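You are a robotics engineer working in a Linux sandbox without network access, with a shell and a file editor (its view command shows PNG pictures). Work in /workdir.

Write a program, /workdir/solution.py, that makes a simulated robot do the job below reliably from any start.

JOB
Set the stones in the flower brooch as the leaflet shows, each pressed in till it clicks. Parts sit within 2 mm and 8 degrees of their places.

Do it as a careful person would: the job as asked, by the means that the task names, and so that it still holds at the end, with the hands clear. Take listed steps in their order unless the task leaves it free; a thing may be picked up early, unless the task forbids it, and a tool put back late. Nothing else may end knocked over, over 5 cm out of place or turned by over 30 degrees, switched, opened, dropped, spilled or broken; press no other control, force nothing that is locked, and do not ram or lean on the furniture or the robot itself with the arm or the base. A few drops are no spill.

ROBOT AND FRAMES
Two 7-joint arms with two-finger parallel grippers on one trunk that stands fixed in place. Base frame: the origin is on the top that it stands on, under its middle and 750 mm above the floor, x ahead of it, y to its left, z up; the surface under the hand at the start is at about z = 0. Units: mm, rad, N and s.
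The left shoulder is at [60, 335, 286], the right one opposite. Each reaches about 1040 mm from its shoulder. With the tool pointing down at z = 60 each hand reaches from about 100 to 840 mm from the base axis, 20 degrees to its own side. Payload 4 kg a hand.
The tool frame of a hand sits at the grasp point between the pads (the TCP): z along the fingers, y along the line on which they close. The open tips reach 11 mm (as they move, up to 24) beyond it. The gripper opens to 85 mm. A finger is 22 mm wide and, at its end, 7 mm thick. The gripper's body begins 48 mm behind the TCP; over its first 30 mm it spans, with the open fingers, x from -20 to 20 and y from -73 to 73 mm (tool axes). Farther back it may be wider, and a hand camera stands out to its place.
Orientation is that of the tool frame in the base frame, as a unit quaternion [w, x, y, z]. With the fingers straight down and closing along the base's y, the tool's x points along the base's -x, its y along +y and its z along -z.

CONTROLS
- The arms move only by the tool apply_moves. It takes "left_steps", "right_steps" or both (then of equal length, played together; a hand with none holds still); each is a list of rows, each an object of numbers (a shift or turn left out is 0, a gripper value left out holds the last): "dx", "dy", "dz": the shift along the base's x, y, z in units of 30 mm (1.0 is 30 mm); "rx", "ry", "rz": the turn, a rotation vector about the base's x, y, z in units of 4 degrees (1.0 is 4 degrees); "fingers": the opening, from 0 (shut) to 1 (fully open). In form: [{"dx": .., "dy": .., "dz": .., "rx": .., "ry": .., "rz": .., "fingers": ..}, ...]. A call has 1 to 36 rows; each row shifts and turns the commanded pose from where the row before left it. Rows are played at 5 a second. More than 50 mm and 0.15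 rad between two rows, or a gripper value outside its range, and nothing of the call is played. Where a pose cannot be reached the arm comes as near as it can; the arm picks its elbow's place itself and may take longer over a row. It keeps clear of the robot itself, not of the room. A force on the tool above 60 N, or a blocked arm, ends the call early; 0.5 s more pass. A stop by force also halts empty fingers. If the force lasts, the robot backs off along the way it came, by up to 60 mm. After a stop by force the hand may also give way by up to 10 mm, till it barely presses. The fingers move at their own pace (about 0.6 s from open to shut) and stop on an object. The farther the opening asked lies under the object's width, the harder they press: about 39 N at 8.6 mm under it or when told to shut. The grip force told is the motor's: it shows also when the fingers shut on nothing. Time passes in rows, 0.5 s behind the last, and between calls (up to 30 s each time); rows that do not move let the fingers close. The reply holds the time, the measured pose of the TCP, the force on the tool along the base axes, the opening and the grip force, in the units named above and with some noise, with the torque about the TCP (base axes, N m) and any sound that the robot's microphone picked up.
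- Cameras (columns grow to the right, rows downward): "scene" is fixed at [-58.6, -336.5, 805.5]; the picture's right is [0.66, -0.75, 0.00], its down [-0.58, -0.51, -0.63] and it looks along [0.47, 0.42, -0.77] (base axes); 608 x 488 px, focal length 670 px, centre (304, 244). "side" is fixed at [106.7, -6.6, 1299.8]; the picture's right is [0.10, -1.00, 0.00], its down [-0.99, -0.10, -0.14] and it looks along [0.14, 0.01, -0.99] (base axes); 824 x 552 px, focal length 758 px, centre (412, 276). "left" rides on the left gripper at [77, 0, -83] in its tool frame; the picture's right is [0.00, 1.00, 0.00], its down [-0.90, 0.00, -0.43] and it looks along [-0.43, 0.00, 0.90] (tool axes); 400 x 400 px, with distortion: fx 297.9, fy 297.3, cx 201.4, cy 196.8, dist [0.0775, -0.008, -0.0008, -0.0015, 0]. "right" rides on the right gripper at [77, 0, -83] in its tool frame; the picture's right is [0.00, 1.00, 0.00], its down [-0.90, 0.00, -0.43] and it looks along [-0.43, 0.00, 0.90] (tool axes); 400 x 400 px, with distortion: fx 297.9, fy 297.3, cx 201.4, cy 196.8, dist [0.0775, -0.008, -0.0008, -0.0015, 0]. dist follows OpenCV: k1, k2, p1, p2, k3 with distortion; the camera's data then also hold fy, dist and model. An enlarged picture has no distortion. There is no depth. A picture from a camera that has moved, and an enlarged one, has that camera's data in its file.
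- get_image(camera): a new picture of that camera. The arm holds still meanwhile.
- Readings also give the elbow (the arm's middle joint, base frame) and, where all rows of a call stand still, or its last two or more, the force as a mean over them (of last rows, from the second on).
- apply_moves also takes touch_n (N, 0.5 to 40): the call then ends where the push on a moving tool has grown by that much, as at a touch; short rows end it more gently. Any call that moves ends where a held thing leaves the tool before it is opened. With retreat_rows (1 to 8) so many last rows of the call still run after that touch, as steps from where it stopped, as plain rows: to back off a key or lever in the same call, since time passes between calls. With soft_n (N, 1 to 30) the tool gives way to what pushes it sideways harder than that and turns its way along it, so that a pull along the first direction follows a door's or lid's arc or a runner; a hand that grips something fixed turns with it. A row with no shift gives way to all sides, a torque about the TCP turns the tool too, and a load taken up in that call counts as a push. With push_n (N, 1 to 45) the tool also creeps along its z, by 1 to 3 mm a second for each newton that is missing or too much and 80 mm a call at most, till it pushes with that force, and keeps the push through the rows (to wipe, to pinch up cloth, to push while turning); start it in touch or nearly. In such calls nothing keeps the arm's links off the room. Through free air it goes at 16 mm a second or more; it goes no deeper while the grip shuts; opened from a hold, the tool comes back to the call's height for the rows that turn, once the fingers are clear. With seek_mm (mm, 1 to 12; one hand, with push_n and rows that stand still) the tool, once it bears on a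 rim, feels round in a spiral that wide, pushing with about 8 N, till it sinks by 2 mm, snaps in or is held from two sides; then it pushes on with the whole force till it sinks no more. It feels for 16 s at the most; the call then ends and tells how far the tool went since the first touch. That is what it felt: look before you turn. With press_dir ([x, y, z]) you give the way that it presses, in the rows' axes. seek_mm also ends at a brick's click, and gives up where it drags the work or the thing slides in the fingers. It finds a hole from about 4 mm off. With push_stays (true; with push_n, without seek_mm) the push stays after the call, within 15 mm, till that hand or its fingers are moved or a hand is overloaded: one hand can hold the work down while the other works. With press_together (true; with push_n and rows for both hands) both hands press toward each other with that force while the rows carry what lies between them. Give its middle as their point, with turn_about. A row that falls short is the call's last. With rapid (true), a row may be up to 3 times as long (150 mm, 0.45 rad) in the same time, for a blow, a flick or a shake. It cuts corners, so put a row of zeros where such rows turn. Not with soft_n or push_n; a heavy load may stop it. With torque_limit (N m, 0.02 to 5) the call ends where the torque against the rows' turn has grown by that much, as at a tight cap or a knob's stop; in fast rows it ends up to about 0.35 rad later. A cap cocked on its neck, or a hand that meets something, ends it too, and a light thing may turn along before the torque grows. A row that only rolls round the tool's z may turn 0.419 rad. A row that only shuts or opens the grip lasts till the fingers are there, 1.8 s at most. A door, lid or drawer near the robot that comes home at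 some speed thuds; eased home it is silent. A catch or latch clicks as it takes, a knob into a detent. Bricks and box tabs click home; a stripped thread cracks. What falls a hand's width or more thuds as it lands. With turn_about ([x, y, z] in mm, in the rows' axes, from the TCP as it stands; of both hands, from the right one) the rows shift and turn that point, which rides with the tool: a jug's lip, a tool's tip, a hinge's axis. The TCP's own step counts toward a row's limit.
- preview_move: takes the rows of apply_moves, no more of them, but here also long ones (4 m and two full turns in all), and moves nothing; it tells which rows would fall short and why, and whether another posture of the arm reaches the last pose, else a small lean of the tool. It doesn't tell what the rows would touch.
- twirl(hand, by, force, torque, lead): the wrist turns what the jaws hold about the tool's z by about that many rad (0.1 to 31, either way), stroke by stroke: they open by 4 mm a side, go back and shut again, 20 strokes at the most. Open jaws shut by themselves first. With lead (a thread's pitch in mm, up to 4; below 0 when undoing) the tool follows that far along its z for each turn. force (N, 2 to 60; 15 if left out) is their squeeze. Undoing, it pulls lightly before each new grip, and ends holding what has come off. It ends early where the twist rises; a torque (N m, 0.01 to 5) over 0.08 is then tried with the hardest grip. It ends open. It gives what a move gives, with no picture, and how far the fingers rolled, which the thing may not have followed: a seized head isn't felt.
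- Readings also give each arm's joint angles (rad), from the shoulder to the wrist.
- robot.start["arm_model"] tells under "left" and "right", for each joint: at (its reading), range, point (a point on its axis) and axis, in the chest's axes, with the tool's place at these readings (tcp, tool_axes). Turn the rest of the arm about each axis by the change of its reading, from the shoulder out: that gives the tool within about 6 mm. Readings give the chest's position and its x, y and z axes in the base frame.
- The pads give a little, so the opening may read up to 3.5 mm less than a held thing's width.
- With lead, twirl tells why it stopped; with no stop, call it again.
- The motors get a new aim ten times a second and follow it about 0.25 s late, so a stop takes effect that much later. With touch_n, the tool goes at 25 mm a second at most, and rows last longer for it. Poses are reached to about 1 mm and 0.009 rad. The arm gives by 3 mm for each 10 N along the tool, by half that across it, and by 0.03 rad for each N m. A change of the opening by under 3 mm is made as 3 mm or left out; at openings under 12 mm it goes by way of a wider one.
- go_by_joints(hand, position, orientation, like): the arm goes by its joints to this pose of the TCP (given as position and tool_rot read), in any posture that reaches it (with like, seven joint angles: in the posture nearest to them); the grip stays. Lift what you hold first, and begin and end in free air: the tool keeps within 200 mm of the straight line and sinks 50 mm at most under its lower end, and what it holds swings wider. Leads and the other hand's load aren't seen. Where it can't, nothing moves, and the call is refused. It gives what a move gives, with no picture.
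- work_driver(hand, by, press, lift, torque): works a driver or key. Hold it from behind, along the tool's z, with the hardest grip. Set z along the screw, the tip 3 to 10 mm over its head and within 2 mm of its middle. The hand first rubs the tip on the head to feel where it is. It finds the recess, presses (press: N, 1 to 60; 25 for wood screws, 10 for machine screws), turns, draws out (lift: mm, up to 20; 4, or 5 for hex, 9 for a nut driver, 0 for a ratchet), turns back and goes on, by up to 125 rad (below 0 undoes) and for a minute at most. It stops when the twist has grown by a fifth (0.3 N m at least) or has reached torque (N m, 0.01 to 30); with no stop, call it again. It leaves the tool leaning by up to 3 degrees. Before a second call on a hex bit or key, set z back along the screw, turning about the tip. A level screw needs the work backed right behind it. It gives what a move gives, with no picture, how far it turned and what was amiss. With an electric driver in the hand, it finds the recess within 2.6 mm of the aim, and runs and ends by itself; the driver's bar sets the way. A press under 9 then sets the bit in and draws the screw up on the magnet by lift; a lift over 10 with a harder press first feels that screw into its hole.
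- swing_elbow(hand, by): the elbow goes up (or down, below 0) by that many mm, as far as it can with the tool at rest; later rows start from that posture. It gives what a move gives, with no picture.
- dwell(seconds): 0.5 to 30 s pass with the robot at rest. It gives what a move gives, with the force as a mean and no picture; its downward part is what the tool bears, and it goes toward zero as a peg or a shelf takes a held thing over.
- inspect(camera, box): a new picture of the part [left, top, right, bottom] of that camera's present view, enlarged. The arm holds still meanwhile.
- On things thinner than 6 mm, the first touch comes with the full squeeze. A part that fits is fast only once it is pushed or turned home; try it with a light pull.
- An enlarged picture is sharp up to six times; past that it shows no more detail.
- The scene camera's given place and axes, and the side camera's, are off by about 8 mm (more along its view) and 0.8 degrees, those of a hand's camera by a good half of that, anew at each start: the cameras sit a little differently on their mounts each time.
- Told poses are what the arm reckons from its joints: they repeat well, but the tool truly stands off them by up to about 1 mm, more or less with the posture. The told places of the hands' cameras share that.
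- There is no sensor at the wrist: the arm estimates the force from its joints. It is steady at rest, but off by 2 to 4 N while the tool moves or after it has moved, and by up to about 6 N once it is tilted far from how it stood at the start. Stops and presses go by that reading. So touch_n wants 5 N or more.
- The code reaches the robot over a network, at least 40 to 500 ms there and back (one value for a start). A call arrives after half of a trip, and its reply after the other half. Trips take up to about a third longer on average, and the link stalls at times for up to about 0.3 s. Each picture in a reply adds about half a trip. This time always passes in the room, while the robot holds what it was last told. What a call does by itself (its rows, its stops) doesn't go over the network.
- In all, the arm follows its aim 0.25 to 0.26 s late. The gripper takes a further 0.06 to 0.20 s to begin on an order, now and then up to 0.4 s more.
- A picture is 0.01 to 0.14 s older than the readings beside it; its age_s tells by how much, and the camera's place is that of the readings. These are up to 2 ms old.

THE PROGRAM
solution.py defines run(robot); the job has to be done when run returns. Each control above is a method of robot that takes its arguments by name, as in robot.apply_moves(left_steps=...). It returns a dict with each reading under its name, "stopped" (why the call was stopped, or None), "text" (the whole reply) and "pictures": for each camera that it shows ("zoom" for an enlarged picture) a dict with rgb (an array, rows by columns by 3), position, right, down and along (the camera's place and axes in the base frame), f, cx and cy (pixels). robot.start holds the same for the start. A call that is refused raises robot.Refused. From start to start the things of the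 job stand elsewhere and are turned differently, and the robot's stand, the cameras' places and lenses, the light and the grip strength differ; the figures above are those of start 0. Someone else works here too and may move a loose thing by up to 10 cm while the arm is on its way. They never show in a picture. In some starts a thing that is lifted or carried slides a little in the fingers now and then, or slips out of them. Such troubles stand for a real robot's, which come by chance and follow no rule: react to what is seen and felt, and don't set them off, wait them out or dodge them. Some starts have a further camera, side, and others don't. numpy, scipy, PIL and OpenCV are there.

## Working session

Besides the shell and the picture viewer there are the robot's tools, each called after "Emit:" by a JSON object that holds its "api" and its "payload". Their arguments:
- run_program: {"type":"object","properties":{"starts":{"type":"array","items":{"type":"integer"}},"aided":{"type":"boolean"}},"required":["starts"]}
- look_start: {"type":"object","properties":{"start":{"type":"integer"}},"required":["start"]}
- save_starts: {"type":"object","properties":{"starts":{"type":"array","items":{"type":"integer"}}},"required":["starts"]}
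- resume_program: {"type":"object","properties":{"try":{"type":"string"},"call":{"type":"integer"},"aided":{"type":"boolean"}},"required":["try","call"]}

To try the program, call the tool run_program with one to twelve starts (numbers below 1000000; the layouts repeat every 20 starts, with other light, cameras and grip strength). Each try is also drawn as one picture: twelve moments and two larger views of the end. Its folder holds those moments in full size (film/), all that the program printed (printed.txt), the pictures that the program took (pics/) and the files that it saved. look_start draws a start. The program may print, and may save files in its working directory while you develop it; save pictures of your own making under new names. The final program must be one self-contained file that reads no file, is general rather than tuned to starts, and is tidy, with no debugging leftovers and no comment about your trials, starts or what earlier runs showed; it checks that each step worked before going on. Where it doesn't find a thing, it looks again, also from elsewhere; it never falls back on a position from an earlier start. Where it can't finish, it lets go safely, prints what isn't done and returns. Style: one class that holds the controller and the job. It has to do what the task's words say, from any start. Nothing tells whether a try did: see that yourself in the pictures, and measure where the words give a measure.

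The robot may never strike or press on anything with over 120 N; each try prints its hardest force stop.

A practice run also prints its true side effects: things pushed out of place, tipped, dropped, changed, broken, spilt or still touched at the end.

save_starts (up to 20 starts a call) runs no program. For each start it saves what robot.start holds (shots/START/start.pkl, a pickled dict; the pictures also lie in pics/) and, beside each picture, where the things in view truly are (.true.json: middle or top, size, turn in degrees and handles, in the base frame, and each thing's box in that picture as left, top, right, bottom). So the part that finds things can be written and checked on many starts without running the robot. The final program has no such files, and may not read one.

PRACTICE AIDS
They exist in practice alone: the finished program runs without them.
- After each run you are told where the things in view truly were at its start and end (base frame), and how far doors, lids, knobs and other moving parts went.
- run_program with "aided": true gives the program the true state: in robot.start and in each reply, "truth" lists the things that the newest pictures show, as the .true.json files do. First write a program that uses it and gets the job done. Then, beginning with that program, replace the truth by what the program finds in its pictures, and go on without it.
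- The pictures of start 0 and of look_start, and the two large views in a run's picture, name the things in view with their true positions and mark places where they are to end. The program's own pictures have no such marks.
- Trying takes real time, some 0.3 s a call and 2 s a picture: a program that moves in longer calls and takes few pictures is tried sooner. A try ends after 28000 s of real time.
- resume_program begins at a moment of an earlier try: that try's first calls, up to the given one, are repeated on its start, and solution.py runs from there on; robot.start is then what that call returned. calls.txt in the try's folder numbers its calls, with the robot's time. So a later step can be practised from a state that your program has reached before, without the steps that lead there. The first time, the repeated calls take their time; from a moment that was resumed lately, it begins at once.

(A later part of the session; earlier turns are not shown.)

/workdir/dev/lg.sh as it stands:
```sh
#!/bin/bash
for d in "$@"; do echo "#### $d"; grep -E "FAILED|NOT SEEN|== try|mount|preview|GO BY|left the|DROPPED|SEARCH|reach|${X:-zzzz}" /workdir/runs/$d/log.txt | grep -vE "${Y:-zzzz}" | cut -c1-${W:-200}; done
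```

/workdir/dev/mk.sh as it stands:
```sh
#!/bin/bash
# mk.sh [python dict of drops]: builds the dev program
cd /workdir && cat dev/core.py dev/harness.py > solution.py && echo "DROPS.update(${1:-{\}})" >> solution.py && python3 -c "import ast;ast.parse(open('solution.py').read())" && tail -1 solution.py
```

```bash
cd /workdir && sed -n 830,1230p dev/core.py
```

```text
            self.set_fingers(hand, 60.0)
            self.note_stones(self.look(hand))
            near = [other.middle for other in self.loose if other.kind == spot.kind and np.linalg.norm(other.middle - middle) < 20]
            if not near and self.support_height(middle) < BLOCK_TOP:
                return None
            middle = min(near, key=lambda other: np.linalg.norm(other - spot.middle), default=middle)
            self.loose = [other for other in self.loose if np.linalg.norm(other.middle - middle) > 8]
            views = [self.look(hand, middle, 21)]
            if self.travel(hand, pair[1]):
                views.append(self.look(hand, middle, 21))
                stone = self.stone_pose(views, spot.kind, middle)
                stone.doubt = spot.doubt
                if self.is_set(stone.origin) and stone.origin[2] < BLOCK_TOP + 9:
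                    return None
                seen_again = near and spot.doubt > 0.4 and self.support_height(middle) > 0
                if any(self.shows_colour(view, stone) for view in views) and (stone.merit > LEAST_MERIT or seen_again):
                    return self.settled(stone)
                if not near:
                    return None
                break
        self.loose.append(self.spot(spot.kind, middle, max(spot.doubt, 0) + 0.5))
        return None

    def search_block(self, kind, shift):
        """The pose of a stone that has come to lie on the block, where the frame may have its colour. Or None."""
        hand = self.hands_for(self.block.origin)[0]
        self.use(hand)
        self.set_fingers(hand, FULL_OPENING)
        if not self.look_down(hand, self.block.origin[0] + 100 - shift, self.block.origin[1]):
            return None
        grid = self.to_world(self.block, self.level_grid(np.arange(-80.0, 81), np.arange(-65.0, 66), BLOCK_TOP + 10))
        view, places = self.look(hand, grid[65, 80], 95), []
        mask = cv2.morphologyEx(self.sample(view, self.colour_mask(view, kind), grid), cv2.MORPH_CLOSE, np.ones((2, 2), np.uint8))
        breadth = cv2.distanceTransform(mask, cv2.DIST_L2, 5)
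        while breadth.max() > 4.5 and len(places) < 5:
            place = grid.reshape(-1, 3)[breadth.argmax()]
            breadth[np.linalg.norm(grid - place, axis=2) < 14] = 0
            places += [] if self.is_set(place) else [place]
        stones = [self.examine(self.spot(kind, place, 0.0)) for place in places]
        return max(filter(None, stones), key=lambda stone: stone.merit, default=None)

    def settled(self, stone):
        """The stone's pose, with its height drawn toward that of what it lies on."""
        corners = self.to_world(stone, self.stone_rings(stone.kind).reshape(-1, 3))
        gap = min(corner[2] - self.support_height(corner) for corner in corners)
        if abs(gap) < (1.5 if self.support_height(stone.origin) == BLOCK_TOP else 3.5):
            stone.origin = stone.origin - 0.75 * gap * UP
        self.leaflet.foot = max(self.leaflet.foot, (self.to_body(self.block, corners) @ self.leaflet.way).max() - 2)
        return stone

    def is_short_of(self, kind):
        """Whether the list holds fewer clearly seen stones of a kind than there are settings for them."""
        return sum(spot.kind == kind and spot.doubt < 1 for spot in self.loose) < sum(cup.kind == kind and not cup.filled for cup in self.cups)

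    def find_stone(self, kind):
        """The pose of a loose stone of a kind, or None. Looks round again while one is missing."""
        for shift in (0, 45, -45, 90):
            for hand in self.hands_for(self.block.origin):
                if self.is_short_of(kind):
                    self.survey(hand, shift)
            stone = self.search_block(kind, shift) if self.is_short_of(kind) else None
            spots = [spot for spot in self.loose if spot.kind == kind]
            if stone or spots:
                return stone or self.examine(min(spots, key=lambda spot: spot.doubt + np.linalg.norm(spot.middle - self.block.origin) / 1000))
        raise RuntimeError(f"no loose {kind} stone is to be seen")

    # ---------------------------------------------------------------- planning grasps

    def held_points(self, stone, pose):
        """A stone's corners in the axes of the hand that takes it at a pose."""
        return (self.to_world(stone, self.stone_rings(stone.kind).reshape(-1, 3)) - pose[:3]) @ self.tool_axes(pose)

    def grasp(self, hand, stone, pose, cup):
        """A grasp at a pose with the widest opening that fits there, or None. Setbacks make it less choosy."""
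        points = self.held_points(stone, pose)
        width = np.ptp(points[:, 1])
        for opening, gap in ((width + 10, 0.6), (width + 7.5, 0.6), (width + 5.5, np.clip(1.2 - 0.3 * cup.tries, -1.2, 0.6))):
            if min(self.clearance([pose, self.backed_off(pose, pose[2] + 8)], opening).min(), self.clearance(pose, width)[0]) > gap:
                return SimpleNamespace(hand=hand, pose=pose, opening=opening, width=width, points=points, put=None)
        return None

    def failures_near(self, poses):
        """How many grasps much like each of these have failed."""
        offsets = np.atleast_2d(poses)[:, None] - np.reshape(self.failed_grasps, (-1, 5))
        return (np.abs(self.wrap(offsets)) < [12, 12, 12, 20, 12]).all(axis=2).sum(axis=1)

    def is_upright(self, stone, within):
        return stone.merit > LEAST_MERIT and stone.crown > LEAST_CROWN and self.tilt(stone.rot) < within

    def setting_grasps(self, hand, stone, cup):
        """Upright grasps with which a stone goes straight into its setting, the best first."""
        turns, width = np.arange(0, 360, 180 if cup.kind == "green" else 30), 2 * STONE_HALF[cup.kind][1]
        places = []
        for turn, offset, height in itertools.product(turns, (0, 4, -4), (4.3, 5.3)):
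            yaw = self.heading(self.frame.rot[:, 1]) + turn
            tips = self.cup_point(cup, height - CATCH_DEPTH) + self.turn(yaw)[:, 0] * offset
            (pose,), (strain,) = self.posture(hand, np.r_[tips, yaw, 0])
            room = min(self.clearance(pose, width + 3.5)[0], 1.5)
            if strain < 1 and room > 0:
                places.append((2 * strain - 2 * room + abs(offset) / 10 + height / 3, pose, offset, height))
        options = []
        for (cost, place, offset, height), turn in itertools.product(sorted(places, key=lambda entry: entry[0])[:6], turns):
            yaw = self.heading(stone.rot[:, 0]) + turn
            tips = stone.origin + UP * height + self.turn(yaw)[:, 0] * offset
            (pose,), (strain,) = self.posture(hand, np.r_[tips, yaw, 0])
            if strain < 1:
                swing = abs(pose[3] - place[3]) + abs(pose[3] - self.pose[hand][3]) / 2
                room = min(self.clearance(pose, width + 10)[0], 4)
                options.append((cost + 2 * strain + swing / 200 - room / 2 + self.failures_near(pose)[0]
                                + self.dice.random() * cup.tries / 4, pose, place))
        for _, pose, place in sorted(options, key=lambda option: option[0]):
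            grasp = self.grasp(hand, stone, pose, cup)
            if grasp:
                grasp.place = place
                yield grasp

    def grips(self, hand, stone, yaw):
        """The poses at one yaw that get the pads onto a stone, and what speaks against each."""
        pitch, offset, depth = np.array(list(itertools.product(PITCHES, (0, 3, -3, 6, -6, 9, -9), (5, 3, 1, -1)))).T
        rots = self.tool_axes(np.c_[np.zeros((len(pitch), 3)), np.full(len(pitch), yaw), pitch])
        girdle = self.to_world(stone, np.outer(np.linspace(1.2, 8.45, 8), UP))
        tips = girdle.mean(axis=0) + rots[:, :, 0] * offset[:, None] + rots[:, :, 2] * depth[:, None]
        poses, strain = self.posture(hand, np.c_[tips, np.full(len(pitch), yaw), pitch])
        on_pad = (girdle - tips[:, None]) @ rots
        cover = (np.clip((11 - np.abs(on_pad[..., 0])) / 2.5, 0, 1) * np.clip(-on_pad[..., 2] / 2.5, 0, 1)).mean(axis=1)
        corners = self.to_world(stone, self.stone_rings(stone.kind).reshape(-1, 3))
        usable = (strain < 1) & (cover > 0.2) & (tips[:, 2] - 11 * np.abs(np.sin(np.radians(pitch))) > corners[:, 2].min() + 0.6)
        closing = np.abs(rots[0, :, 1] @ stone.rot)
        square = closing.max() if stone.kind == "green" else max(closing[2], np.hypot(*closing[:2]))
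        cost = np.degrees(np.arccos(min(square, 1))) / 4 + 6 * (1 - cover) + np.abs(offset) / 8 + np.abs(pitch) / 90 + 2 * strain
        room = self.clearance(poses[usable] + [0, 0, 1.5, 0, 0], np.ptp(corners @ rots[0, :, 1]) + 6)
        return poses[usable][room > -1], (cost[usable] + np.interp(room, [-1, 0.5, 3], [8, 2, 0]))[room > -1]

    def turning_grasps(self, hand, stone, cup):
        """Grasps with which a stone is brought to a free spot and turned toward upright, the best first."""
        base = [self.heading(stone.rot[:, 0])] + [self.heading(stone.rot[:, 2])] * (5 < self.tilt(stone.rot) < 175)
        found = [self.grips(hand, stone, yaw) for yaw in np.add.outer(base, np.arange(0, 360, 15)).ravel()]
        poses, cost = (np.concatenate(part) for part in zip(*found))
        if not len(poses):
            return
        rots, ups = self.tool_axes(poses), self.tool_axes(np.c_[np.zeros((len(PITCHES), 4)), PITCHES])[:, 2]
        heights = (self.to_world(stone, self.stone_rings(stone.kind).reshape(-1, 3)) - poses[:, None, :3]) @ rots @ ups.T
        tilts = np.degrees(np.arccos(np.clip(stone.rot[:, 2] @ rots @ ups.T, -1, 1)))
        drop = np.maximum(heights.min(axis=1) + 11 * np.abs(np.sin(np.radians(PITCHES))), 0)
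        on_end = np.maximum(np.ptp(heights, axis=1) - 2 * STONE_HALF[stone.kind][1] - 4, 0)
        landing = np.interp(tilts, *LANDING_COST) * (stone.merit > LEAST_MERIT) + drop / 3 + on_end / 2 + np.abs(PITCHES) / 90
        cost = cost + landing.min(axis=1) + 4 * self.failures_near(poses) + self.dice.random(len(cost)) * cup.tries / 4
        tried = []
        for row in np.argsort(cost):
            if any(np.abs(poses[row, 3:] - other).max() < 12 for other in tried):
                continue
            grasp, column = self.grasp(hand, stone, poses[row], cup), landing[row].argmin()
            if grasp:
                tried.append(poses[row, 3:])
                grasp.cost, grasp.put = cost[row], self.put_down_pose(grasp, cup, PITCHES[column], tilts[row, column])
                if grasp.put is not None:
                    yield grasp

    def put_down_pose(self, grasp, cup, pitch, tilt):
        """A pose that lays a held stone on a free spot of the board where it can be taken again, or None."""
        setter = self.hands_for(self.cup_point(cup))[0]
        spots = self.to_world(self.block, [[x, side * y, BOARD_TOP] for x in (-70, -30, 10, 50)
                                           for y in (105, 140, 175, 205) for side in (1, -1)])
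        room = np.array([min([np.linalg.norm(spot - other.middle) for other in self.loose] + [70]) for spot in spots])
        grid = np.array(list(itertools.product(range(len(spots)), range(0, 360, 15))))
        poses = np.c_[spots[grid[:, 0]], grid[:, 1], np.full(len(grid), pitch)]
        points = grasp.points @ self.tool_axes([0, 0, 0, 0, pitch]).T
        poses[:, 2] += max(-points[:, 2].min(), 11 * abs(np.sin(np.radians(pitch))))
        poses, strain = self.posture(grasp.hand, poses)
        again = np.c_[poses[:, :4], np.full(len(grid), -0.8 * pitch if tilt > 60 else 0.0)]
        strain_again = self.posture(grasp.hand if tilt > 60 else setter, again)[1]
        cost = 2 * strain + strain_again + (70 - room[grid[:, 0]]) / 10 + np.abs(poses[:, 3] - grasp.pose[3]) / 200
        cost += np.linalg.norm(poses[:, :2] - grasp.pose[:2], axis=1) / 400 + self.dice.random(len(grid)) * cup.tries / 6
        for index in np.argsort(np.where(strain < 1, cost, np.inf))[:min(40, (strain < 1).sum())]:
            if self.clearance(np.array([poses[index], again[index]]) + [0, 0, 9, 0, 0], grasp.width + 12).min() > 4:
                return poses[index]
        return None

    def workable(self, grasp):
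        """Whether the arm gets to a grasp, and on with the stone to where it is to go."""
        self.use(grasp.hand)
        hand, goal = grasp.hand, grasp.place if grasp.put is None else grasp.put
        there = self.route(hand, self.pose[hand], grasp.pose, grasp.opening)
        onward = self.route(hand, grasp.pose, goal, grasp.width, grasp.points)
        return bool(there and onward) and self.can_follow(hand, there + onward)

    def plan_grasp(self, stone, cup):
        """The best grasp: one for setting the stone if there is any, or else one for turning it. Or None."""
        hands = self.hands_for(stone.origin)
        for hand in hands if self.is_upright(stone, 8) else []:
            for grasp in itertools.islice(self.setting_grasps(hand, stone, cup), 6):
                if self.workable(grasp):
                    return grasp
        grasps = [grasp for hand in hands for grasp in itertools.islice(self.turning_grasps(hand, stone, cup), 12)]
        grasps.sort(key=lambda grasp: grasp.cost + (grasp.hand != self.hand))
        return next((grasp for grasp in grasps if self.workable(grasp)), None)

    # ---------------------------------------------------------------- handling a stone

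    def holds(self, grasp):
        width, force = self.reply[grasp.hand + "_grip_width"], self.reply[grasp.hand + "_gripper_force"]
        return force > 6 and width > self.opening[grasp.hand] + 1

    def release(self, hand, by):
        """Opens the fingers a little and draws them back."""
        self.set_fingers(hand, self.reply[hand + "_grip_width"] + by)
        self.carried = None
        self.move(hand, [self.backed_off(self.pose[hand], self.pose[hand][2] + 40)], 10.0)

    def pick(self, grasp, stone):
        """Takes and lifts a stone after a last look at it. True if it is in the hand."""
        hand = grasp.hand
        self.set_fingers(hand, grasp.opening)
        if not self.travel(hand, grasp.pose - 38 * np.r_[self.tool_axes(grasp.pose)[:, 2], 0, 0]):
            return False
        view = self.look(hand, self.stone_middle(stone), 21)
        seen = self.track_stone([view], self.shifted_onto_edges(view, stone, 4.0), stiffness=(1, 1, 1, 300, 300, 300))
        if stone.merit <= LEAST_MERIT:
            seen = stone
        elif seen.merit < LEAST_MERIT / 2 or (grasp.put is None and not self.is_upright(seen, 8)):
            return False
        if grasp.put is None:
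            sight = self.stone_middle(seen) - view.eye
            seen.origin = seen.origin - sight * (seen.origin[2] - stone.origin[2]) / sight[2]
        if self.feel(hand, grasp.pose + np.r_[self.stone_middle(seen) - self.stone_middle(stone), 0, 0], 8.0, 4.0) < 2.5:
            tips, rot = self.measured(hand)
            grasp.held = self.body(rot.T @ seen.rot, (seen.origin - tips) @ rot, stone.kind)
            grasp.held.origin[1] -= self.stone_middle(grasp.held)[1]
            self.set_fingers(hand, grasp.width - 5)
            self.carried = grasp
            raised = self.pose[hand] + [0, 0, 3, 0, 0]
            if self.holds(grasp) and self.move(hand, [raised, self.backed_off(raised, raised[2] + 15)], 12.0) and self.holds(grasp):
                return True
        self.release(hand, 9.0 if self.carried else 0.0)
        self.failed_grasps.append(grasp.pose)
        return False

    def below_hand(self, grasp):
        """Where the held stone comes to lie if it leaves the fingers here."""
        tips, rot = self.measured(grasp.hand)
        middle = tips + rot @ grasp.points.mean(axis=0)
        return np.r_[middle[:2], self.support_height(middle) + 7]

    def put_down(self, grasp, cup, goal):
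        """Lays the held stone on the board, at another spot if something is in the way. Gives where it is."""
        hand = grasp.hand
        for _ in range(3):
            if goal is None or not self.travel(hand, goal + [0, 0, 18, 0, 0], grasp.points) or not self.holds(grasp):
                break
            if self.feel(hand, goal - [0, 0, 4, 0, 0], 6.0, 1.5) < 9:
                break
            self.loose.append(self.spot(cup.kind, self.below_hand(grasp), 2.0))
            goal = self.put_down_pose(grasp, cup, goal[4], 0.0)
        if self.holds(grasp) and self.pose[hand][2] > self.below_hand(grasp)[2] + 18:
            self.feel(hand, np.r_[self.pose[hand][:2], 0.0, self.pose[hand][3:]], 6.0, 3.0)
        place = self.below_hand(grasp)
        self.release(hand, 8.0)
        return place

    def check_grip(self, grasp):
        """Measures the stone's pose in the hand anew. False if it has slid or tipped."""
        tips, rot = self.measured(grasp.hand)
        expected = self.body(rot @ grasp.held.rot, tips + rot @ grasp.held.origin, grasp.held.kind)
        view = self.look(grasp.hand, self.stone_middle(expected), 19)
        seen = self.track_stone([view], self.shifted_onto_edges(view, expected, 3.0), stiffness=(1, 1, 1, 30, 30, 30))
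        sight = self.stone_middle(seen) - view.eye
        seen.origin = seen.origin - sight * (seen.origin[2] - expected.origin[2]) / sight[2]
        grasp.held = self.body(rot.T @ seen.rot, (seen.origin - tips) @ rot, seen.kind)
        return self.is_upright(seen, 6) and np.linalg.norm(seen.origin - expected.origin) < 2.4

    def find_frame(self, grasp, cup):
        """Carries the held stone to a place from which the camera measures the frame. True if it does."""
        hand, yaw = grasp.hand, grasp.place[3]
        middle = (self.cup_point(cup) + 2 * self.frame.origin) / 3
        hovers = np.array([np.r_[middle[:2] + self.turn(yaw)[:2, 0] * ahead, 58, yaw, 0] for ahead in (52, 35, 15)])
        for hover in hovers[np.argsort(np.maximum(self.posture(hand, hovers)[1], 0.8), kind="stable")]:
            if not (self.travel(hand, hover, grasp.points) and self.holds(grasp)):
                return False
            if self.measure_frame(self.look(hand, middle, 64)):
                return True
        self.blocks.clear()
        return False

    def insert(self, grasp, cup):
        """Lowers the held stone into its setting until it rests on the catch. True if it does."""
        hand, yaw = grasp.hand, grasp.place[3]
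        if not (self.find_frame(grasp, cup) and self.check_grip(grasp)):
            return False
        if cup.kind == "green":
            yaw -= self.wrap(self.heading(self.tool_axes(self.pose[hand]) @ grasp.held.rot[:, 0]) - self.heading(self.frame.rot[:, 1]), 180)
        rim = np.r_[self.cup_point(cup) - self.tool_axes([0, 0, 0, yaw, 0]) @ grasp.held.origin, yaw, 0]
        if not self.move(hand, [np.r_[rim[:2], 58, rim[3:]]], 25.0):
            return False
        for nudge in ((0, 0), (1.0, 0), (-1.0, 0), (0, 1.0), (0, -1.0)):
            target = rim + np.r_[self.turn(yaw)[:2, :2] @ nudge, 0, 0, 0]
            self.feel(hand, target + [0, 0, 2.5, 0, 0], 8.0, 3.0)
            if self.holds(grasp):
                self.take_up_pose(hand)
                self.feel(hand, target - [0, 0, 8, 0, 0], 6.0, 1.0)
            if self.holds(grasp) and rim[2] - self.pose[hand][2] > CATCH_DEPTH - 1.2:
                return True
            if not self.holds(grasp) or not self.move(hand, [target + [0, 0, 8, 0, 0]], 8.0):
                break
        return False

    def rests_in(self, stone, cup):
        """Whether a stone lies upright in its setting."""
        offset = stone.origin - self.cup_point(cup, -CATCH_DEPTH)
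        return self.is_upright(stone, 9) and np.linalg.norm(offset[:2]) < 2.2 and offset[2] < 2

    def seen_in(self, view, cup):
        """The pose of the stone that a view shows in a setting."""
        starts = [self.body(self.frame.rot @ self.turn(90 + spin), self.cup_point(cup, -CATCH_DEPTH - 0.5), cup.kind)
                  for spin in ((0,) if cup.kind == "green" else (0, 7.5, 15, 22.5))]
        fits = [self.track_stone([view], self.shifted_onto_edges(view, start, 2.5), stiffness=(1, 1, 1, 30, 30, 2)) for start in starts]
        return max(fits, key=lambda stone: stone.merit)

    def press(self, hand, cup):
        """Presses on a stone with the shut fingers, harder each time, until it clicks. True if it does."""
        top = self.cup_point(cup, STONE_HEIGHT - CATCH_DEPTH)
        yaws = self.pose[hand][3] + np.array([0, 30, -30, 60, -60, 90, -90])
        poses, strain = self.posture(hand, [np.r_[top, yaw, 0] for yaw in yaws])
        pose, snaps = poses[np.argmin(np.maximum(strain, 0.8))], self.snaps
        if not self.travel(hand, pose + [0, 0, 25, 0, 0]):
            return False
        self.set_fingers(hand, 0.0)
        if self.feel(hand, pose + [0, 0, 2.5, 0, 0], 8.0, 4.0) < 1.5:
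            for force, step in ((24.0, 1.0), (34.0, 1.0), (40.0, 1.2), (40.0, 2.5), (40.0, 3.5)):
                if self.snaps == snaps:
                    self.feel(hand, pose - [0, 0, 22, 0, 0], force, step)
                    self.move(hand, [pose + [0, 0, 3, 0, 0]], 5.0)
            cup.presses += 1
        self.move(hand, [pose + [0, 0, 30, 0, 0]], 20.0)
        if self.snaps == snaps and cup.presses == 3:
            print(f"A {cup.kind} stone sits in its setting, but no click was heard under the hardest press.")
        return self.snaps > snaps or cup.presses == 3

    # ---------------------------------------------------------------- the job

    def get_bearings(self):
        """Has each hand find the block and look round, unless it has done so."""
        for hand in ("right", "left"):
            if hand not in self.blocks:
                self.find_block(hand)
                self.survey(hand)

    def try_stone(self, cup):
        """Does the next thing that a setting needs: sets a stone, or lays one ready. False at a setback."""
        stone = self.find_stone(cup.kind)
        if stone is None:
            return False
        cup.filled = self.rests_in(stone, cup) and self.press(self.hand, cup)
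        if cup.filled:
            return True
        grasp = None if self.rests_in(stone, cup) and cup.presses else self.plan_grasp(stone, cup)
        if grasp is None or not self.pick(grasp, stone):
            self.loose.append(self.spot(cup.kind, self.stone_middle(stone), stone.doubt + 0.25))
            return False
        hand, snaps = grasp.hand, self.snaps
        if grasp.put is not None or not self.insert(grasp, cup):
            goal = self.put_down_pose(grasp, cup, 0.0, 0.0) if grasp.put is None else grasp.put
            self.loose.append(self.spot(cup.kind, self.put_down(grasp, cup, goal if self.holds(grasp) else None), -1.0))
            return grasp.put is not None
        self.release(hand, 3.8)
        in_place = self.rests_in(self.seen_in(self.look(hand, self.cup_point(cup, 3.0), 21), cup), cup)
        cup.filled = self.snaps > snaps or (in_place and self.press(hand, cup))
        if not cup.filled:
            self.loose.append(self.spot(cup.kind, self.cup_point(cup, 4.0), -1.0))
        return cup.filled

    def fill(self, cup):
        for _ in range(MOST_TRIES):
            self.get_bearings()
            if not self.try_stone(cup):
                cup.tries += 1
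            if cup.filled:
                return
        raise RuntimeError(f"a {cup.kind} stone would not go into its setting")

    def run(self):
        try:
            for hand in SIDE:
                self.park(hand)
            for cup in self.cups:
                self.fill(cup)
        except (RuntimeError, self.robot.Refused) as trouble:
            left = [cup for cup in self.cups if not cup.filled]
            print(f"Not done: {trouble}. Still to be set: {', '.join(cup.kind for cup in left)}.")
            if self.carried:
                self.put_down(self.carried, left[0], None)
        for hand in SIDE:
            self.park(hand)


def run(robot):
    BroochSetter(robot).run()
```

```bash
cd /workdir && cat dev/harness.py; ./dev/mk.sh
```

```text
# ======================= development harness (never part of the final program)
import pickle, time, traceback
class Tap:
    def __init__(s, robot): s._r=robot; s.start=robot.start; s.Refused=robot.Refused; s.truth=robot.start.get('truth',[]); s.n=0; s.fmax=0
    def __getattr__(s, name):
        f=getattr(s._r,name)
        def call(**k):
            o=f(**k); s.n+=1
            if o.get('truth') and name in('inspect','get_image'): s.truth=o['truth']
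            if name=='go_by_joints': log(s,'GO BY JOINTS',k['hand'])
            if name=='preview_move':
                if 'every row' not in o['text']: log(s,'    preview:',o['text'][:150].replace('\n',' '))
            else:
                extra=[l for l in o['text'].split('\n') if l.startswith('heard') or 'reach' in l or not (l.startswith(('left','right','chest','clock','stopped','taken')) or 'times; it has' in l or 'of its own' in l)]
                if o.get('stopped') and 'as was asked' not in o['stopped']: extra.append(o['stopped'])
                if extra: log(s,'    ',name,[e[:200] for e in extra])
            return o
        return call
LOG=open('log.txt','w')
def log(tap,*a):
    print(f'[{tap.n}]',*a,file=LOG,flush=True)
def nearest_truth(tap,p):
    ts=[t for t in tap.truth if 'stone' in t['name']]
    if not ts: return None
    t=min(ts,key=lambda t:np.linalg.norm(np.array(t['centre'])-p)); return [t.get(k) for k in ('centre','yaw','tilt')]
def slim(v):
    return dict(rgb=np.clip(v.rgb*1.0,0,400).astype(np.float16),f=v.f,centre=v.centre,axes=v.axes,eye=v.eye,told_axes=v.told_axes,told_eye=v.told_eye)
def describe(s,st):
    if st is None: return 'None'
    m=s.stone_middle(st); low=s.to_world(st,s.stone_rings(st.kind).reshape(-1,3))[:,2].min()
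    return f'{st.kind} mid {m.round(1)} tilt {s.tilt(st.rot):.0f} yaw {s.heading(st.rot[:,0]):.0f} low {low:.1f} merit {st.merit:.0f}/{st.crown:.2f} | truth {nearest_truth(s.robot,m)}'
def dump(s,tag,**k):
    pickle.dump(dict(k,block=s.block,frame=s.frame,filled=[c.filled for c in s.cups],hand=s.hand,pose=s.pose[s.hand],opening=s.opening[s.hand]),open(f'd{s.robot.n:04d}_{tag}.pkl','wb'))
DEPTH={}
def wrap(name,after):
    if not hasattr(BroochSetter,name): return
    f=getattr(BroochSetter,name)
    def g(s,*a,**k):
        t=time.process_time(); DEPTH[name]=DEPTH.get(name,0)+1
        try: o=f(s,*a,**k)
        finally: DEPTH[name]-=1
        after(s,o,time.process_time()-t,*a,**k); return o
    setattr(BroochSetter,name,g)
L=lambda s,*a: log(s.robot,*a)
def _pose(s,o,t,views,kind,near,*a):
    L(s,'pose',describe(s,o),f'{t:.1f}s'); dump(s,'pose',views=[slim(v) for v in views],kind=kind,near=near,truth=nearest_truth(s.robot,near),out=o)
wrap('stone_pose',_pose)
def _shift(s,o,t,view,st,span): s._st=st
wrap('shifted_onto_edges',_shift)
def _track(s,o,t,views,st,*a,**k):
    if DEPTH.get('stone_pose') or DEPTH.get('seen_in'): return
    st=s._st; kind=st.kind
    tag='pre' if DEPTH.get('pick') else 'grip' if DEPTH.get('check_grip') else 'cup'
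    if tag=='cup' and o.merit<12: return
    L(s,'  ',tag,'shift',(s.stone_middle(o)-s.stone_middle(st)).round(2),describe(s,o)); dump(s,tag,views=[slim(v) for v in views],kind=kind,start=st,out=o,truth=nearest_truth(s.robot,o.origin))
wrap('track_stone',_track)
def _solve(s,o,t,hand,views,*a):
    if len(views)>=6 or o>0.5:
        L(s,'mount',hand,len(views),round(o,2),np.degrees(s.mount[hand][:3]).round(2),s.mount[hand][3:].round(1),s.block.origin.round(2),round(s.heading(s.block.rot[:,0]),2))
        if o>0.5: dump(s,'cal',views=[slim(v) for v in views],mount=s.mount[hand])
wrap('fit_block',_solve)
wrap('measure_leaflet',lambda s,o,t,v: (L(s,'leaflet',round(s.leaflet.foot,1),round(s.heading(s.leaflet.way),1)),dump(s,'leaflet',views=[slim(v)])))
wrap('spot_block',lambda s,o,t,v: o is None and L(s,'SPOT_BLOCK FAILED'))
def _move(s,o,t,hand,w,*a,**k):
    if not o and 'touch_n' not in k: L(s,'MOVE FAILED',hand,np.round(w[-1],1),'at',s.pose[hand].round(1),s.reply[hand+'_joint angles'])
wrap('move',_move)
wrap('feel',lambda s,o,t,hand,g,f,st: L(s,'     feel',f,'left',round(o,1),'off',(s.measured(hand)[0]-g[:3]).round(2),'z',s.measured(hand)[0][2].round(1),s.reply[hand+'_force']))
wrap('travel',lambda s,o,t,hand,g,*a,**k: o or L(s,'TRAVEL FAILED',hand,np.round(g,1),'from',s.pose[hand].round(1)))
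wrap('survey',lambda s,o,t,*a,**k: L(s,'survey',a,' '.join(f'{x.kind}{x.middle[:2].round().astype(int)}' for x in s.loose)))
def _frame(s,o,t,view,*a):
    L(s,'   frame',o,(s.to_body(s.block,s.frame.origin)-NEST).round(2),Rotation.from_matrix(s.block.rot.T@s.frame.rot).as_rotvec(degrees=True).round(2),round(getattr(s.frame,'support',0))); dump(s,'frame',views=[slim(view)],ok=o)
wrap('measure_frame',_frame)
wrap('examine',lambda s,o,t,spot: o or L(s,'EXAMINE FAILED',spot.kind,spot.middle.round(),spot.doubt))
wrap('plan_grasp',lambda s,o,t,st,cup: L(s,'  plan',o and (o.hand,o.pose.round(1).tolist(),round(float(o.opening),1),'SET' if o.put is None else 'PUT',(o.place if o.put is None else o.put).round(1).tolist(),round(float(getattr(o,'cost',0)),1)),f'{t:.1f}s'))
wrap('pick',lambda s,o,t,g,st: L(s,'  pick',g.held.origin.round(2) if o else 'FAILED',s.reply[g.hand+'_grip_width'],s.reply[g.hand+'_gripper_force']))
wrap('check_grip',lambda s,o,t,g: o or L(s,'  GRIP CHECK FAILED'))
wrap('insert',lambda s,o,t,g,c: o or L(s,'  INSERT FAILED',s.reply[g.hand+'_grip_width']))
wrap('seen_in',lambda s,o,t,v,c: (L(s,'   cup',(o.origin-s.cup_point(c,-CATCH_DEPTH)).round(1),describe(s,o),'' if s.rests_in(o,c) else 'NOT SEEN IN SETTING'),dump(s,'cup',views=[slim(v)],kind=c.kind,out=o,start=o,truth=nearest_truth(s.robot,o.origin))))
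wrap('press',lambda s,o,t,*a: o or L(s,'  PRESS FAILED'))
wrap('try_stone',lambda s,o,t,c: L(s,'== try',[x is c for x in s.cups].index(True),c.kind,o,'filled' if c.filled else '',f"t={s.reply['clock']:.0f}"))
wrap('search_block',lambda s,o,t,*k: L(s,'SEARCH BLOCK',describe(s,o)))
def _lk(s,o,t,hand,point=None,radius=0):
    if radius==95: dump(s,'block',views=[slim(o)],truth=[t for t in s.robot.truth if 'stone' in t['name']])
wrap('look',_lk)
JOINTS=open('joints.txt','w')
wrap('move',lambda s,o,t,hand,*a,**k: print(s.robot.n,hand,s.pose[hand].round(),s.reply[hand+'_joint angles'],round(float(s.posture(hand,s.pose[hand])[1][0]),2),'WOUND' if s.is_wound_up(hand) else '',file=JOINTS,flush=True))
DROPS={}
_insert=BroochSetter.insert
def insert(s,g,c):
    k=[x is c for x in s.cups].index(True)
    if DROPS.get(k,0)>0:
        DROPS[k]-=1; rng=np.random.default_rng(s.robot.n)
        p=np.r_[s.cup_point(c)[:2]+rng.normal(0,9,2),58,g.place[3:]]
        if s.travel(g.hand,p,g.points):
            s.move(g.hand,[p]); s.set_fingers(g.hand,g.width+8); s.opening[g.hand]+=0; L(s,'DROPPED',c.kind,p.round()); return False
    return _insert(s,g,c)
BroochSetter.insert=insert
def run(robot):
    np.set_printoptions(suppress=True,legacy='1.25')
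    s=BroochSetter(Tap(robot)); s.run()
    print('filled',sum(c.filled for c in s.cups),'tries',[c.tries for c in s.cups])
DROPS.update({})
```

Emit:
{"api": "run_program", "payload": {"starts": [19,5,7,14,2], "aided": true}}

```text
start 19: the program ran to its end; ended at 748 s after 387 calls; force stops 0; side effects: none; picture: runs/014_start19/film.png
truly, at the start (base frame, mm): petal stone middle [392.0, -227.0, 6.0], turned 8.0 degrees; petal stone middle [212.0, -132.0, 18.0], turned -84.0 degrees; petal stone middle [390.0, -63.0, 6.0], turned 143.0 degrees; petal stone middle [346.0, -34.0, 18.0], turned 129.0 degrees; petal stone middle [354.0, -133.0, 18.0], turned 146.0 degrees; petal stone middle [215.0, 42.0, 18.0], turned -95.0 degrees; centre stone middle [259.0, 94.0, 18.0], turned 143.0 degrees; leaf stone middle [131.0, -76.0, 18.0], turned -159.0 degrees; brooch leaflet middle [530.0, -72.0, 133.0], turned -89.0 degrees; brooch frame middle [236.0, -50.0, 33.0], turned -90.0 degrees; bead hank middle [543.0, 405.0, 17.0], turned 4.0 degrees; brooch work board middle [250.0, -50.0, 17.0], turned -90.0 degrees
truly, at the end (base frame, mm): petal stone middle [257.0, -79.0, 37.0], turned 121.0 degrees; petal stone middle [258.0, -21.0, 37.0], turned -90.0 degrees; petal stone middle [233.0, -35.0, 37.0], turned 149.0 degrees; petal stone middle [283.0, -65.0, 37.0], turned 119.0 degrees; petal stone middle [283.0, -36.0, 37.0], turned 149.0 degrees; petal stone middle [232.0, -64.0, 37.0], turned -95.0 degrees; centre stone middle [258.0, -50.0, 40.0], turned 150.0 degrees; leaf stone middle [200.0, -71.0, 37.0], turned -91.0 degrees; bead hank middle [543.0, 405.0, 17.0], turned 4.0 degrees; sample bead tub middle [540.0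, 450.0, 23.0], turned -86.0 degrees; bead hank middle [537.0, 495.0, 17.0], turned 4.0 degrees; spare tape roll middle [550.0, -570.0, 24.0], turned 90.0 degrees
filled 8 tries [0, 0, 3, 0, 0, 0, 0, 1]

start 5: the program ran to its end; ended at 454 s after 296 calls; force stops 0; side effects: none; picture: runs/014_start5/film.png
truly, at the start (base frame, mm): petal stone middle [410.0, 38.0, 18.0], turned -43.0 degrees; petal stone middle [248.0, 147.0, 18.0], turned -99.0 degrees; petal stone middle [372.0, -16.0, 18.0], turned -84.0 degrees; petal stone middle [421.0, 166.0, 18.0], turned -130.0 degrees; petal stone middle [308.0, -61.0, 18.0], turned 12.0 degrees; petal stone middle [263.0, -145.0, 18.0], turned -107.0 degrees; centre stone middle [333.0, 248.0, 18.0], turned -29.0 degrees; leaf stone middle [216.0, -23.0, 18.0], turned 97.0 degrees; brooch leaflet middle [564.0, 28.0, 133.0], turned -91.0 degrees; bead hank middle [593.0, 505.0, 17.0], turned 4.0 degrees; sample bead tub middle [590.0, 550.0, 23.0], turned -86.0 degrees; brooch frame middle [286.0, 50.0, 33.0], turned -90.0 degrees; brooch work board middle [300.0, 50.0, 17.0], turned -90.0 degrees; bead hank middle [587.0, 595.0, 17.0], turned 4.0 degrees; spare tape roll middle [600.0, -470.0, 24.0], turned 90.0 degrees; pink t-shirt middle [275.0, -488.0, 26.0], its own corners (two of the hem, then the upper outer ends) [[220.0, -511.0, 6.0], [246.0, -464.0, 2.0], [284.0, -521.0, 1.0], [274.0, -342.0, 7.0]], the middle of its top edge [315.0, -450.0, 2.0], 20% lying open
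truly, at the end (base frame, mm): petal stone middle [308.0, 21.0, 37.0], turned -59.0 degrees; petal stone middle [308.0, 79.0, 37.0], turned -120.0 degrees; petal stone middle [333.0, 65.0, 37.0], turned -30.0 degrees; petal stone middle [283.0, 35.0, 37.0], turned -149.0 degrees; petal stone middle [283.0, 64.0, 37.0], turned 0.0 degrees; petal stone middle [333.0, 36.0, 37.0], turned -93.0 degrees; centre stone middle [308.0, 50.0, 40.0], turned -30.0 degrees; leaf stone middle [250.0, 29.0, 37.0], turned 90.0 degrees; spare tape roll middle [600.0, -470.0, 24.0], turned 90.0 degrees; bead hank middle [593.0, 505.0, 17.0], turned 4.0 degrees; pink t-shirt middle [275.0, -488.0, 26.0], its own corners (two of the hem, then the upper outer ends) [[220.0, -511.0, 6.0], [246.0, -464.0, 2.0], [284.0, -521.0, 1.0], [274.0, -342.0, 7.0]], the middle of its top edge [315.0, -450.0, 2.0], 20% lying open
filled 8 tries [0, 0, 0, 0, 0, 0, 0, 0]

start 7: the program ran to its end; ended at 586 s after 329 calls; force stops 0; side effects: none; picture: runs/014_start7/film.png
truly, at the start (base frame, mm): petal stone middle [344.0, -103.0, 18.0], turned 22.0 degrees; petal stone middle [148.0, 137.0, 18.0], turned -59.0 degrees; petal stone middle [301.0, -215.0, 18.0], turned -77.0 degrees; petal stone middle [349.0, -40.0, 18.0], turned -153.0 degrees; petal stone middle [360.0, -261.0, 18.0], turned 95.0 degrees; petal stone middle [286.0, 197.0, 18.0], turned -103.0 degrees; centre stone middle [338.0, 164.0, 18.0], turned 78.0 degrees; leaf stone middle [141.0, -246.0, 18.0], turned 8.0 degrees; brooch leaflet middle [520.0, -73.0, 133.0], turned -91.0 degrees; spare tape roll middle [550.0, -570.0, 24.0], turned 90.0 degrees; brooch frame middle [236.0, -50.0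, 33.0], turned -90.0 degrees; brooch work board middle [250.0, -50.0, 17.0], turned -90.0 degrees
truly, at the end (base frame, mm): petal stone middle [280.0, -36.0, 37.0], turned 0.0 degrees; petal stone middle [229.0, -36.0, 37.0], turned -60.0 degrees; petal stone middle [255.0, -21.0, 37.0], turned -151.0 degrees; petal stone middle [254.0, -79.0, 37.0], turned 90.0 degrees; petal stone middle [279.0, -65.0, 37.0], turned -124.0 degrees; centre stone middle [254.0, -50.0, 40.0], turned 89.0 degrees; leaf stone middle [196.0, -71.0, 37.0], turned -91.0 degrees; sample bead tub middle [540.0, 450.0, 23.0], turned -86.0 degrees; bead hank middle [537.0, 495.0, 17.0], turned 4.0 degrees; spare tape roll middle [550.0, -570.0, 24.0], turned 90.0 degrees
filled 8 tries [0, 0, 0, 0, 0, 0, 0, 1]

start 14: the program ran to its end; ended at 683 s after 373 calls; force stops 0; side effects: none; picture: runs/014_start14/film.png
truly, at the start (base frame, mm): petal stone middle [421.0, -6.0, 18.0], turned 94.0 degrees; petal stone middle [240.0, -230.0, 6.0], turned 98.0 degrees; petal stone middle [382.0, -29.0, 18.0], turned 125.0 degrees; petal stone middle [303.0, -60.0, 18.0], turned -49.0 degrees; petal stone middle [400.0, 79.0, 18.0], turned 11.0 degrees; petal stone middle [195.0, 117.0, 18.0], turned -157.0 degrees; centre stone middle [280.0, 242.0, 18.0], turned -110.0 degrees; leaf stone middle [196.0, -77.0, 18.0], turned 25.0 degrees; brooch frame middle [286.0, 50.0, 33.0], turned -90.0 degrees; brooch leaflet middle [555.0, 116.0, 133.0], turned -87.0 degrees; brooch work board middle [300.0, 50.0, 17.0], turned -90.0 degrees
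truly, at the end (base frame, mm): petal stone middle [308.0, 21.0, 37.0], turned 90.0 degrees; petal stone middle [282.0, 36.0, 37.0], turned 120.0 degrees; petal stone middle [282.0, 65.0, 37.0], turned 120.0 degrees; petal stone middle [307.0, 79.0, 37.0], turned -30.0 degrees; petal stone middle [333.0, 65.0, 37.0], turned 30.0 degrees; petal stone middle [333.0, 36.0, 37.0], turned -150.0 degrees; centre stone middle [307.0, 50.0, 40.0], turned -120.0 degrees; leaf stone middle [250.0, 29.0, 37.0], turned 90.0 degrees; spare tape roll middle [600.0, -470.0, 24.0], turned 90.0 degrees; brooch leaflet middle [555.0, 116.0, 133.0], turned -87.0 degrees; bead hank middle [593.0, 505.0, 17.0], turned 4.0 degrees; pink t-shirt middle [275.0, -488.0, 26.0], its own corners (two of the hem, then the upper outer ends) [[220.0, -511.0, 6.0], [245.0, -464.0, 2.0], [284.0, -522.0, 1.0], [273.0, -342.0, 7.0]], the middle of its top edge [314.0, -450.0, 2.0], 20% lying open
filled 8 tries [0, 0, 0, 0, 1, 1, 0, 1]

start 2: the program ran to its end; ended at 667 s after 352 calls; force stops 0; side effects: none; picture: runs/014_start2/film.png
truly, at the start (base frame, mm): petal stone middle [458.0, 117.0, 6.0], turned 106.0 degrees; petal stone middle [198.0, 84.0, 18.0], turned 103.0 degrees; petal stone middle [395.0, -125.0, 18.0], turned -165.0 degrees; petal stone middle [391.0, 88.0, 18.0], turned 131.0 degrees; petal stone middle [318.0, 121.0, 18.0], turned -20.0 degrees; petal stone middle [392.0, 247.0, 6.0], turned -112.0 degrees; centre stone middle [302.0, 82.0, 18.0], turned 123.0 degrees; leaf stone middle [212.0, -209.0, 18.0], turned -54.0 degrees; brooch leaflet middle [576.0, -7.0, 133.0], turned -90.0 degrees; bead hank middle [593.0, 405.0, 17.0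], turned 4.0 degrees; sample bead tub middle [590.0, 450.0, 23.0], turned -86.0 degrees; brooch frame middle [286.0, -50.0, 33.0], turned -90.0 degrees; bead hank middle [587.0, 495.0, 17.0], turned 4.0 degrees; brooch work board middle [300.0, -50.0, 17.0], turned -90.0 degrees
truly, at the end (base frame, mm): petal stone middle [304.0, -81.0, 37.0], turned 118.0 degrees; petal stone middle [306.0, -23.0, 37.0], turned 118.0 degrees; petal stone middle [331.0, -38.0, 37.0], turned 178.0 degrees; petal stone middle [280.0, -65.0, 37.0], turned 119.0 degrees; petal stone middle [280.0, -36.0, 37.0], turned 29.0 degrees; petal stone middle [330.0, -67.0, 37.0], turned -91.0 degrees; centre stone middle [305.0, -52.0, 40.0], turned 119.0 degrees; leaf stone middle [247.0, -71.0, 37.0], turned -91.0 degrees; bead hank middle [593.0, 405.0, 17.0], turned 4.0 degrees; sample bead tub middle [590.0, 450.0, 23.0], turned -86.0 degrees; bead hank middle [587.0, 495.0, 17.0], turned 4.0 degrees
filled 8 tries [0, 0, 2, 0, 0, 0, 0, 0]
```

```bash
cd /workdir && ./dev/lg.sh 014_start19 014_start5 014_start7 014_start14 014_start2
```

```text
#### 014_start19
[3] GO BY JOINTS left
[5] GO BY JOINTS right
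[25] mount right 6 0.1 [ 0.34 -0.05 -0.77] [-6.   0.2  7.1] [240.98 -49.16   0.05] 0.04
[51] mount left 6 0.12 [0.42 0.14 0.28] [ 0.1  1.7 11.6] [239.34 -49.75   0.18] 0.04
[86] == try 0 pink True filled t=158
[104] == try 1 pink True  t=196
[133] == try 1 pink True filled t=246
[145]   pick FAILED 28.1 0.0
[145] == try 2 pink False  t=269
[149] EXAMINE FAILED pink [ 393. -226.    6.] 0.25
[149] == try 2 pink False  t=279
[168]      apply_moves ['stopped in row 4 (right hand): the held thing left the tool; the commanded pose is now the measured one']
[168]   INSERT FAILED 12.9
[170] == try 2 pink False  t=319
[189] == try 2 pink True  t=365
[220] == try 2 pink True filled t=422
[251] == try 3 purple True filled t=479
[281] == try 4 purple True filled t=537
[310] == try 5 purple True filled t=587
[341] == try 6 amber True filled t=643
[346] EXAMINE FAILED green [135. -75.  19.] 0.0
[346] == try 7 green False  t=655
[386] == try 7 green True filled t=743
#### 014_start5
[3] GO BY JOINTS left
[6] GO BY JOINTS right
[26] mount right 6 0.16 [-0.01  0.18  0.23] [ 0.9 -0.3 -5.8] [289.74  48.98   0.29] 0.04
[52] mount left 6 0.26 [ 0.48  0.05 -0.66] [ -2.2   0.7 -11.3] [289.89  50.89   1.7 ] 0.55
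[86] == try 0 pink True filled t=133
[115] == try 1 pink True filled t=174
[144] == try 2 pink True filled t=215
[176] == try 3 purple True filled t=268
[208] == try 4 purple True filled t=317
[237] == try 5 purple True filled t=360
[266] == try 6 amber True filled t=401
[295] == try 7 green True filled t=450
#### 014_start7
[2] GO BY JOINTS left
[5] GO BY JOINTS right
[25] mount right 6 0.39 [-0.   -0.2   1.12] [-0.8  1.8 -8.3] [240.38 -48.66  -0.1 ] -0.96
[51] mount left 6 0.25 [-0.25 -0.18  0.13] [ 7.7 -3.1  2.1] [238.86 -50.23   0.23] -0.05
[88] == try 0 pink True filled t=155
[127] == try 1 pink True filled t=223
[159] == try 2 pink True filled t=279
[190] == try 3 purple True filled t=328
[219] == try 4 purple True filled t=375
[248] == try 5 purple True filled t=420
[278] == try 6 amber True filled t=471
[295]   GRIP CHECK FAILED
[295]   INSERT FAILED 15.5
[299] == try 7 green False  t=522
[328] == try 7 green True filled t=582
#### 014_start14
[3] GO BY JOINTS left
[6] GO BY JOINTS right
[26] mount right 6 0.23 [ 0.28  0.04 -0.08] [ 1.4 -3.8  7.9] [290.84  49.59   0.52] 0.1
[52] mount left 6 0.11 [-0.35 -0.17 -0.17] [-1.4  0.5 -0.5] [289.84  50.57   0.13] 0.02
[86] == try 0 pink True filled t=142
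[118] == try 1 pink True filled t=200
[147] == try 2 pink True filled t=247
[176] == try 3 purple True filled t=294
[187]   pick FAILED 28.4 0.1
[187] == try 4 purple False  t=310
[206] == try 4 purple True  t=353
[224] == try 4 purple True  t=394
[253] == try 4 purple True filled t=441
[258] EXAMINE FAILED purple [196. 117.  18.] 0.25
[258] == try 5 purple False  t=454
[288] == try 5 purple True filled t=507
[317] == try 6 amber True filled t=556
[335]   GRIP CHECK FAILED
[335]   INSERT FAILED 15.6
[339] == try 7 green False  t=611
[372] == try 7 green True filled t=679
#### 014_start2
[3] GO BY JOINTS left
[6] GO BY JOINTS right
[26] mount right 6 0.12 [ 0.33  0.11 -0.34] [ 6.7 -1.6 -4.2] [289.   -49.22   0.49] 0.09
[52] mount left 6 0.15 [ 0.21 -0.33  0.51] [-5.  -0.9  4.2] [289.34 -50.78   0.57] 0.05
[87] == try 0 pink True filled t=154
[117] == try 1 pink True filled t=211
[128]   pick FAILED 28.1 0.0
[128] == try 2 pink False  t=231
[132] EXAMINE FAILED pink [457. 116.   6.] 0.25
[132] == try 2 pink False  t=238
[155] == try 2 pink True  t=287
[173] == try 2 pink True  t=325
[203] == try 2 pink True filled t=380
[232] == try 3 purple True filled t=430
[262] == try 4 purple True filled t=486
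[291] == try 5 purple True filled t=541
[322] == try 6 amber True filled t=598
[351] == try 7 green True filled t=662
```

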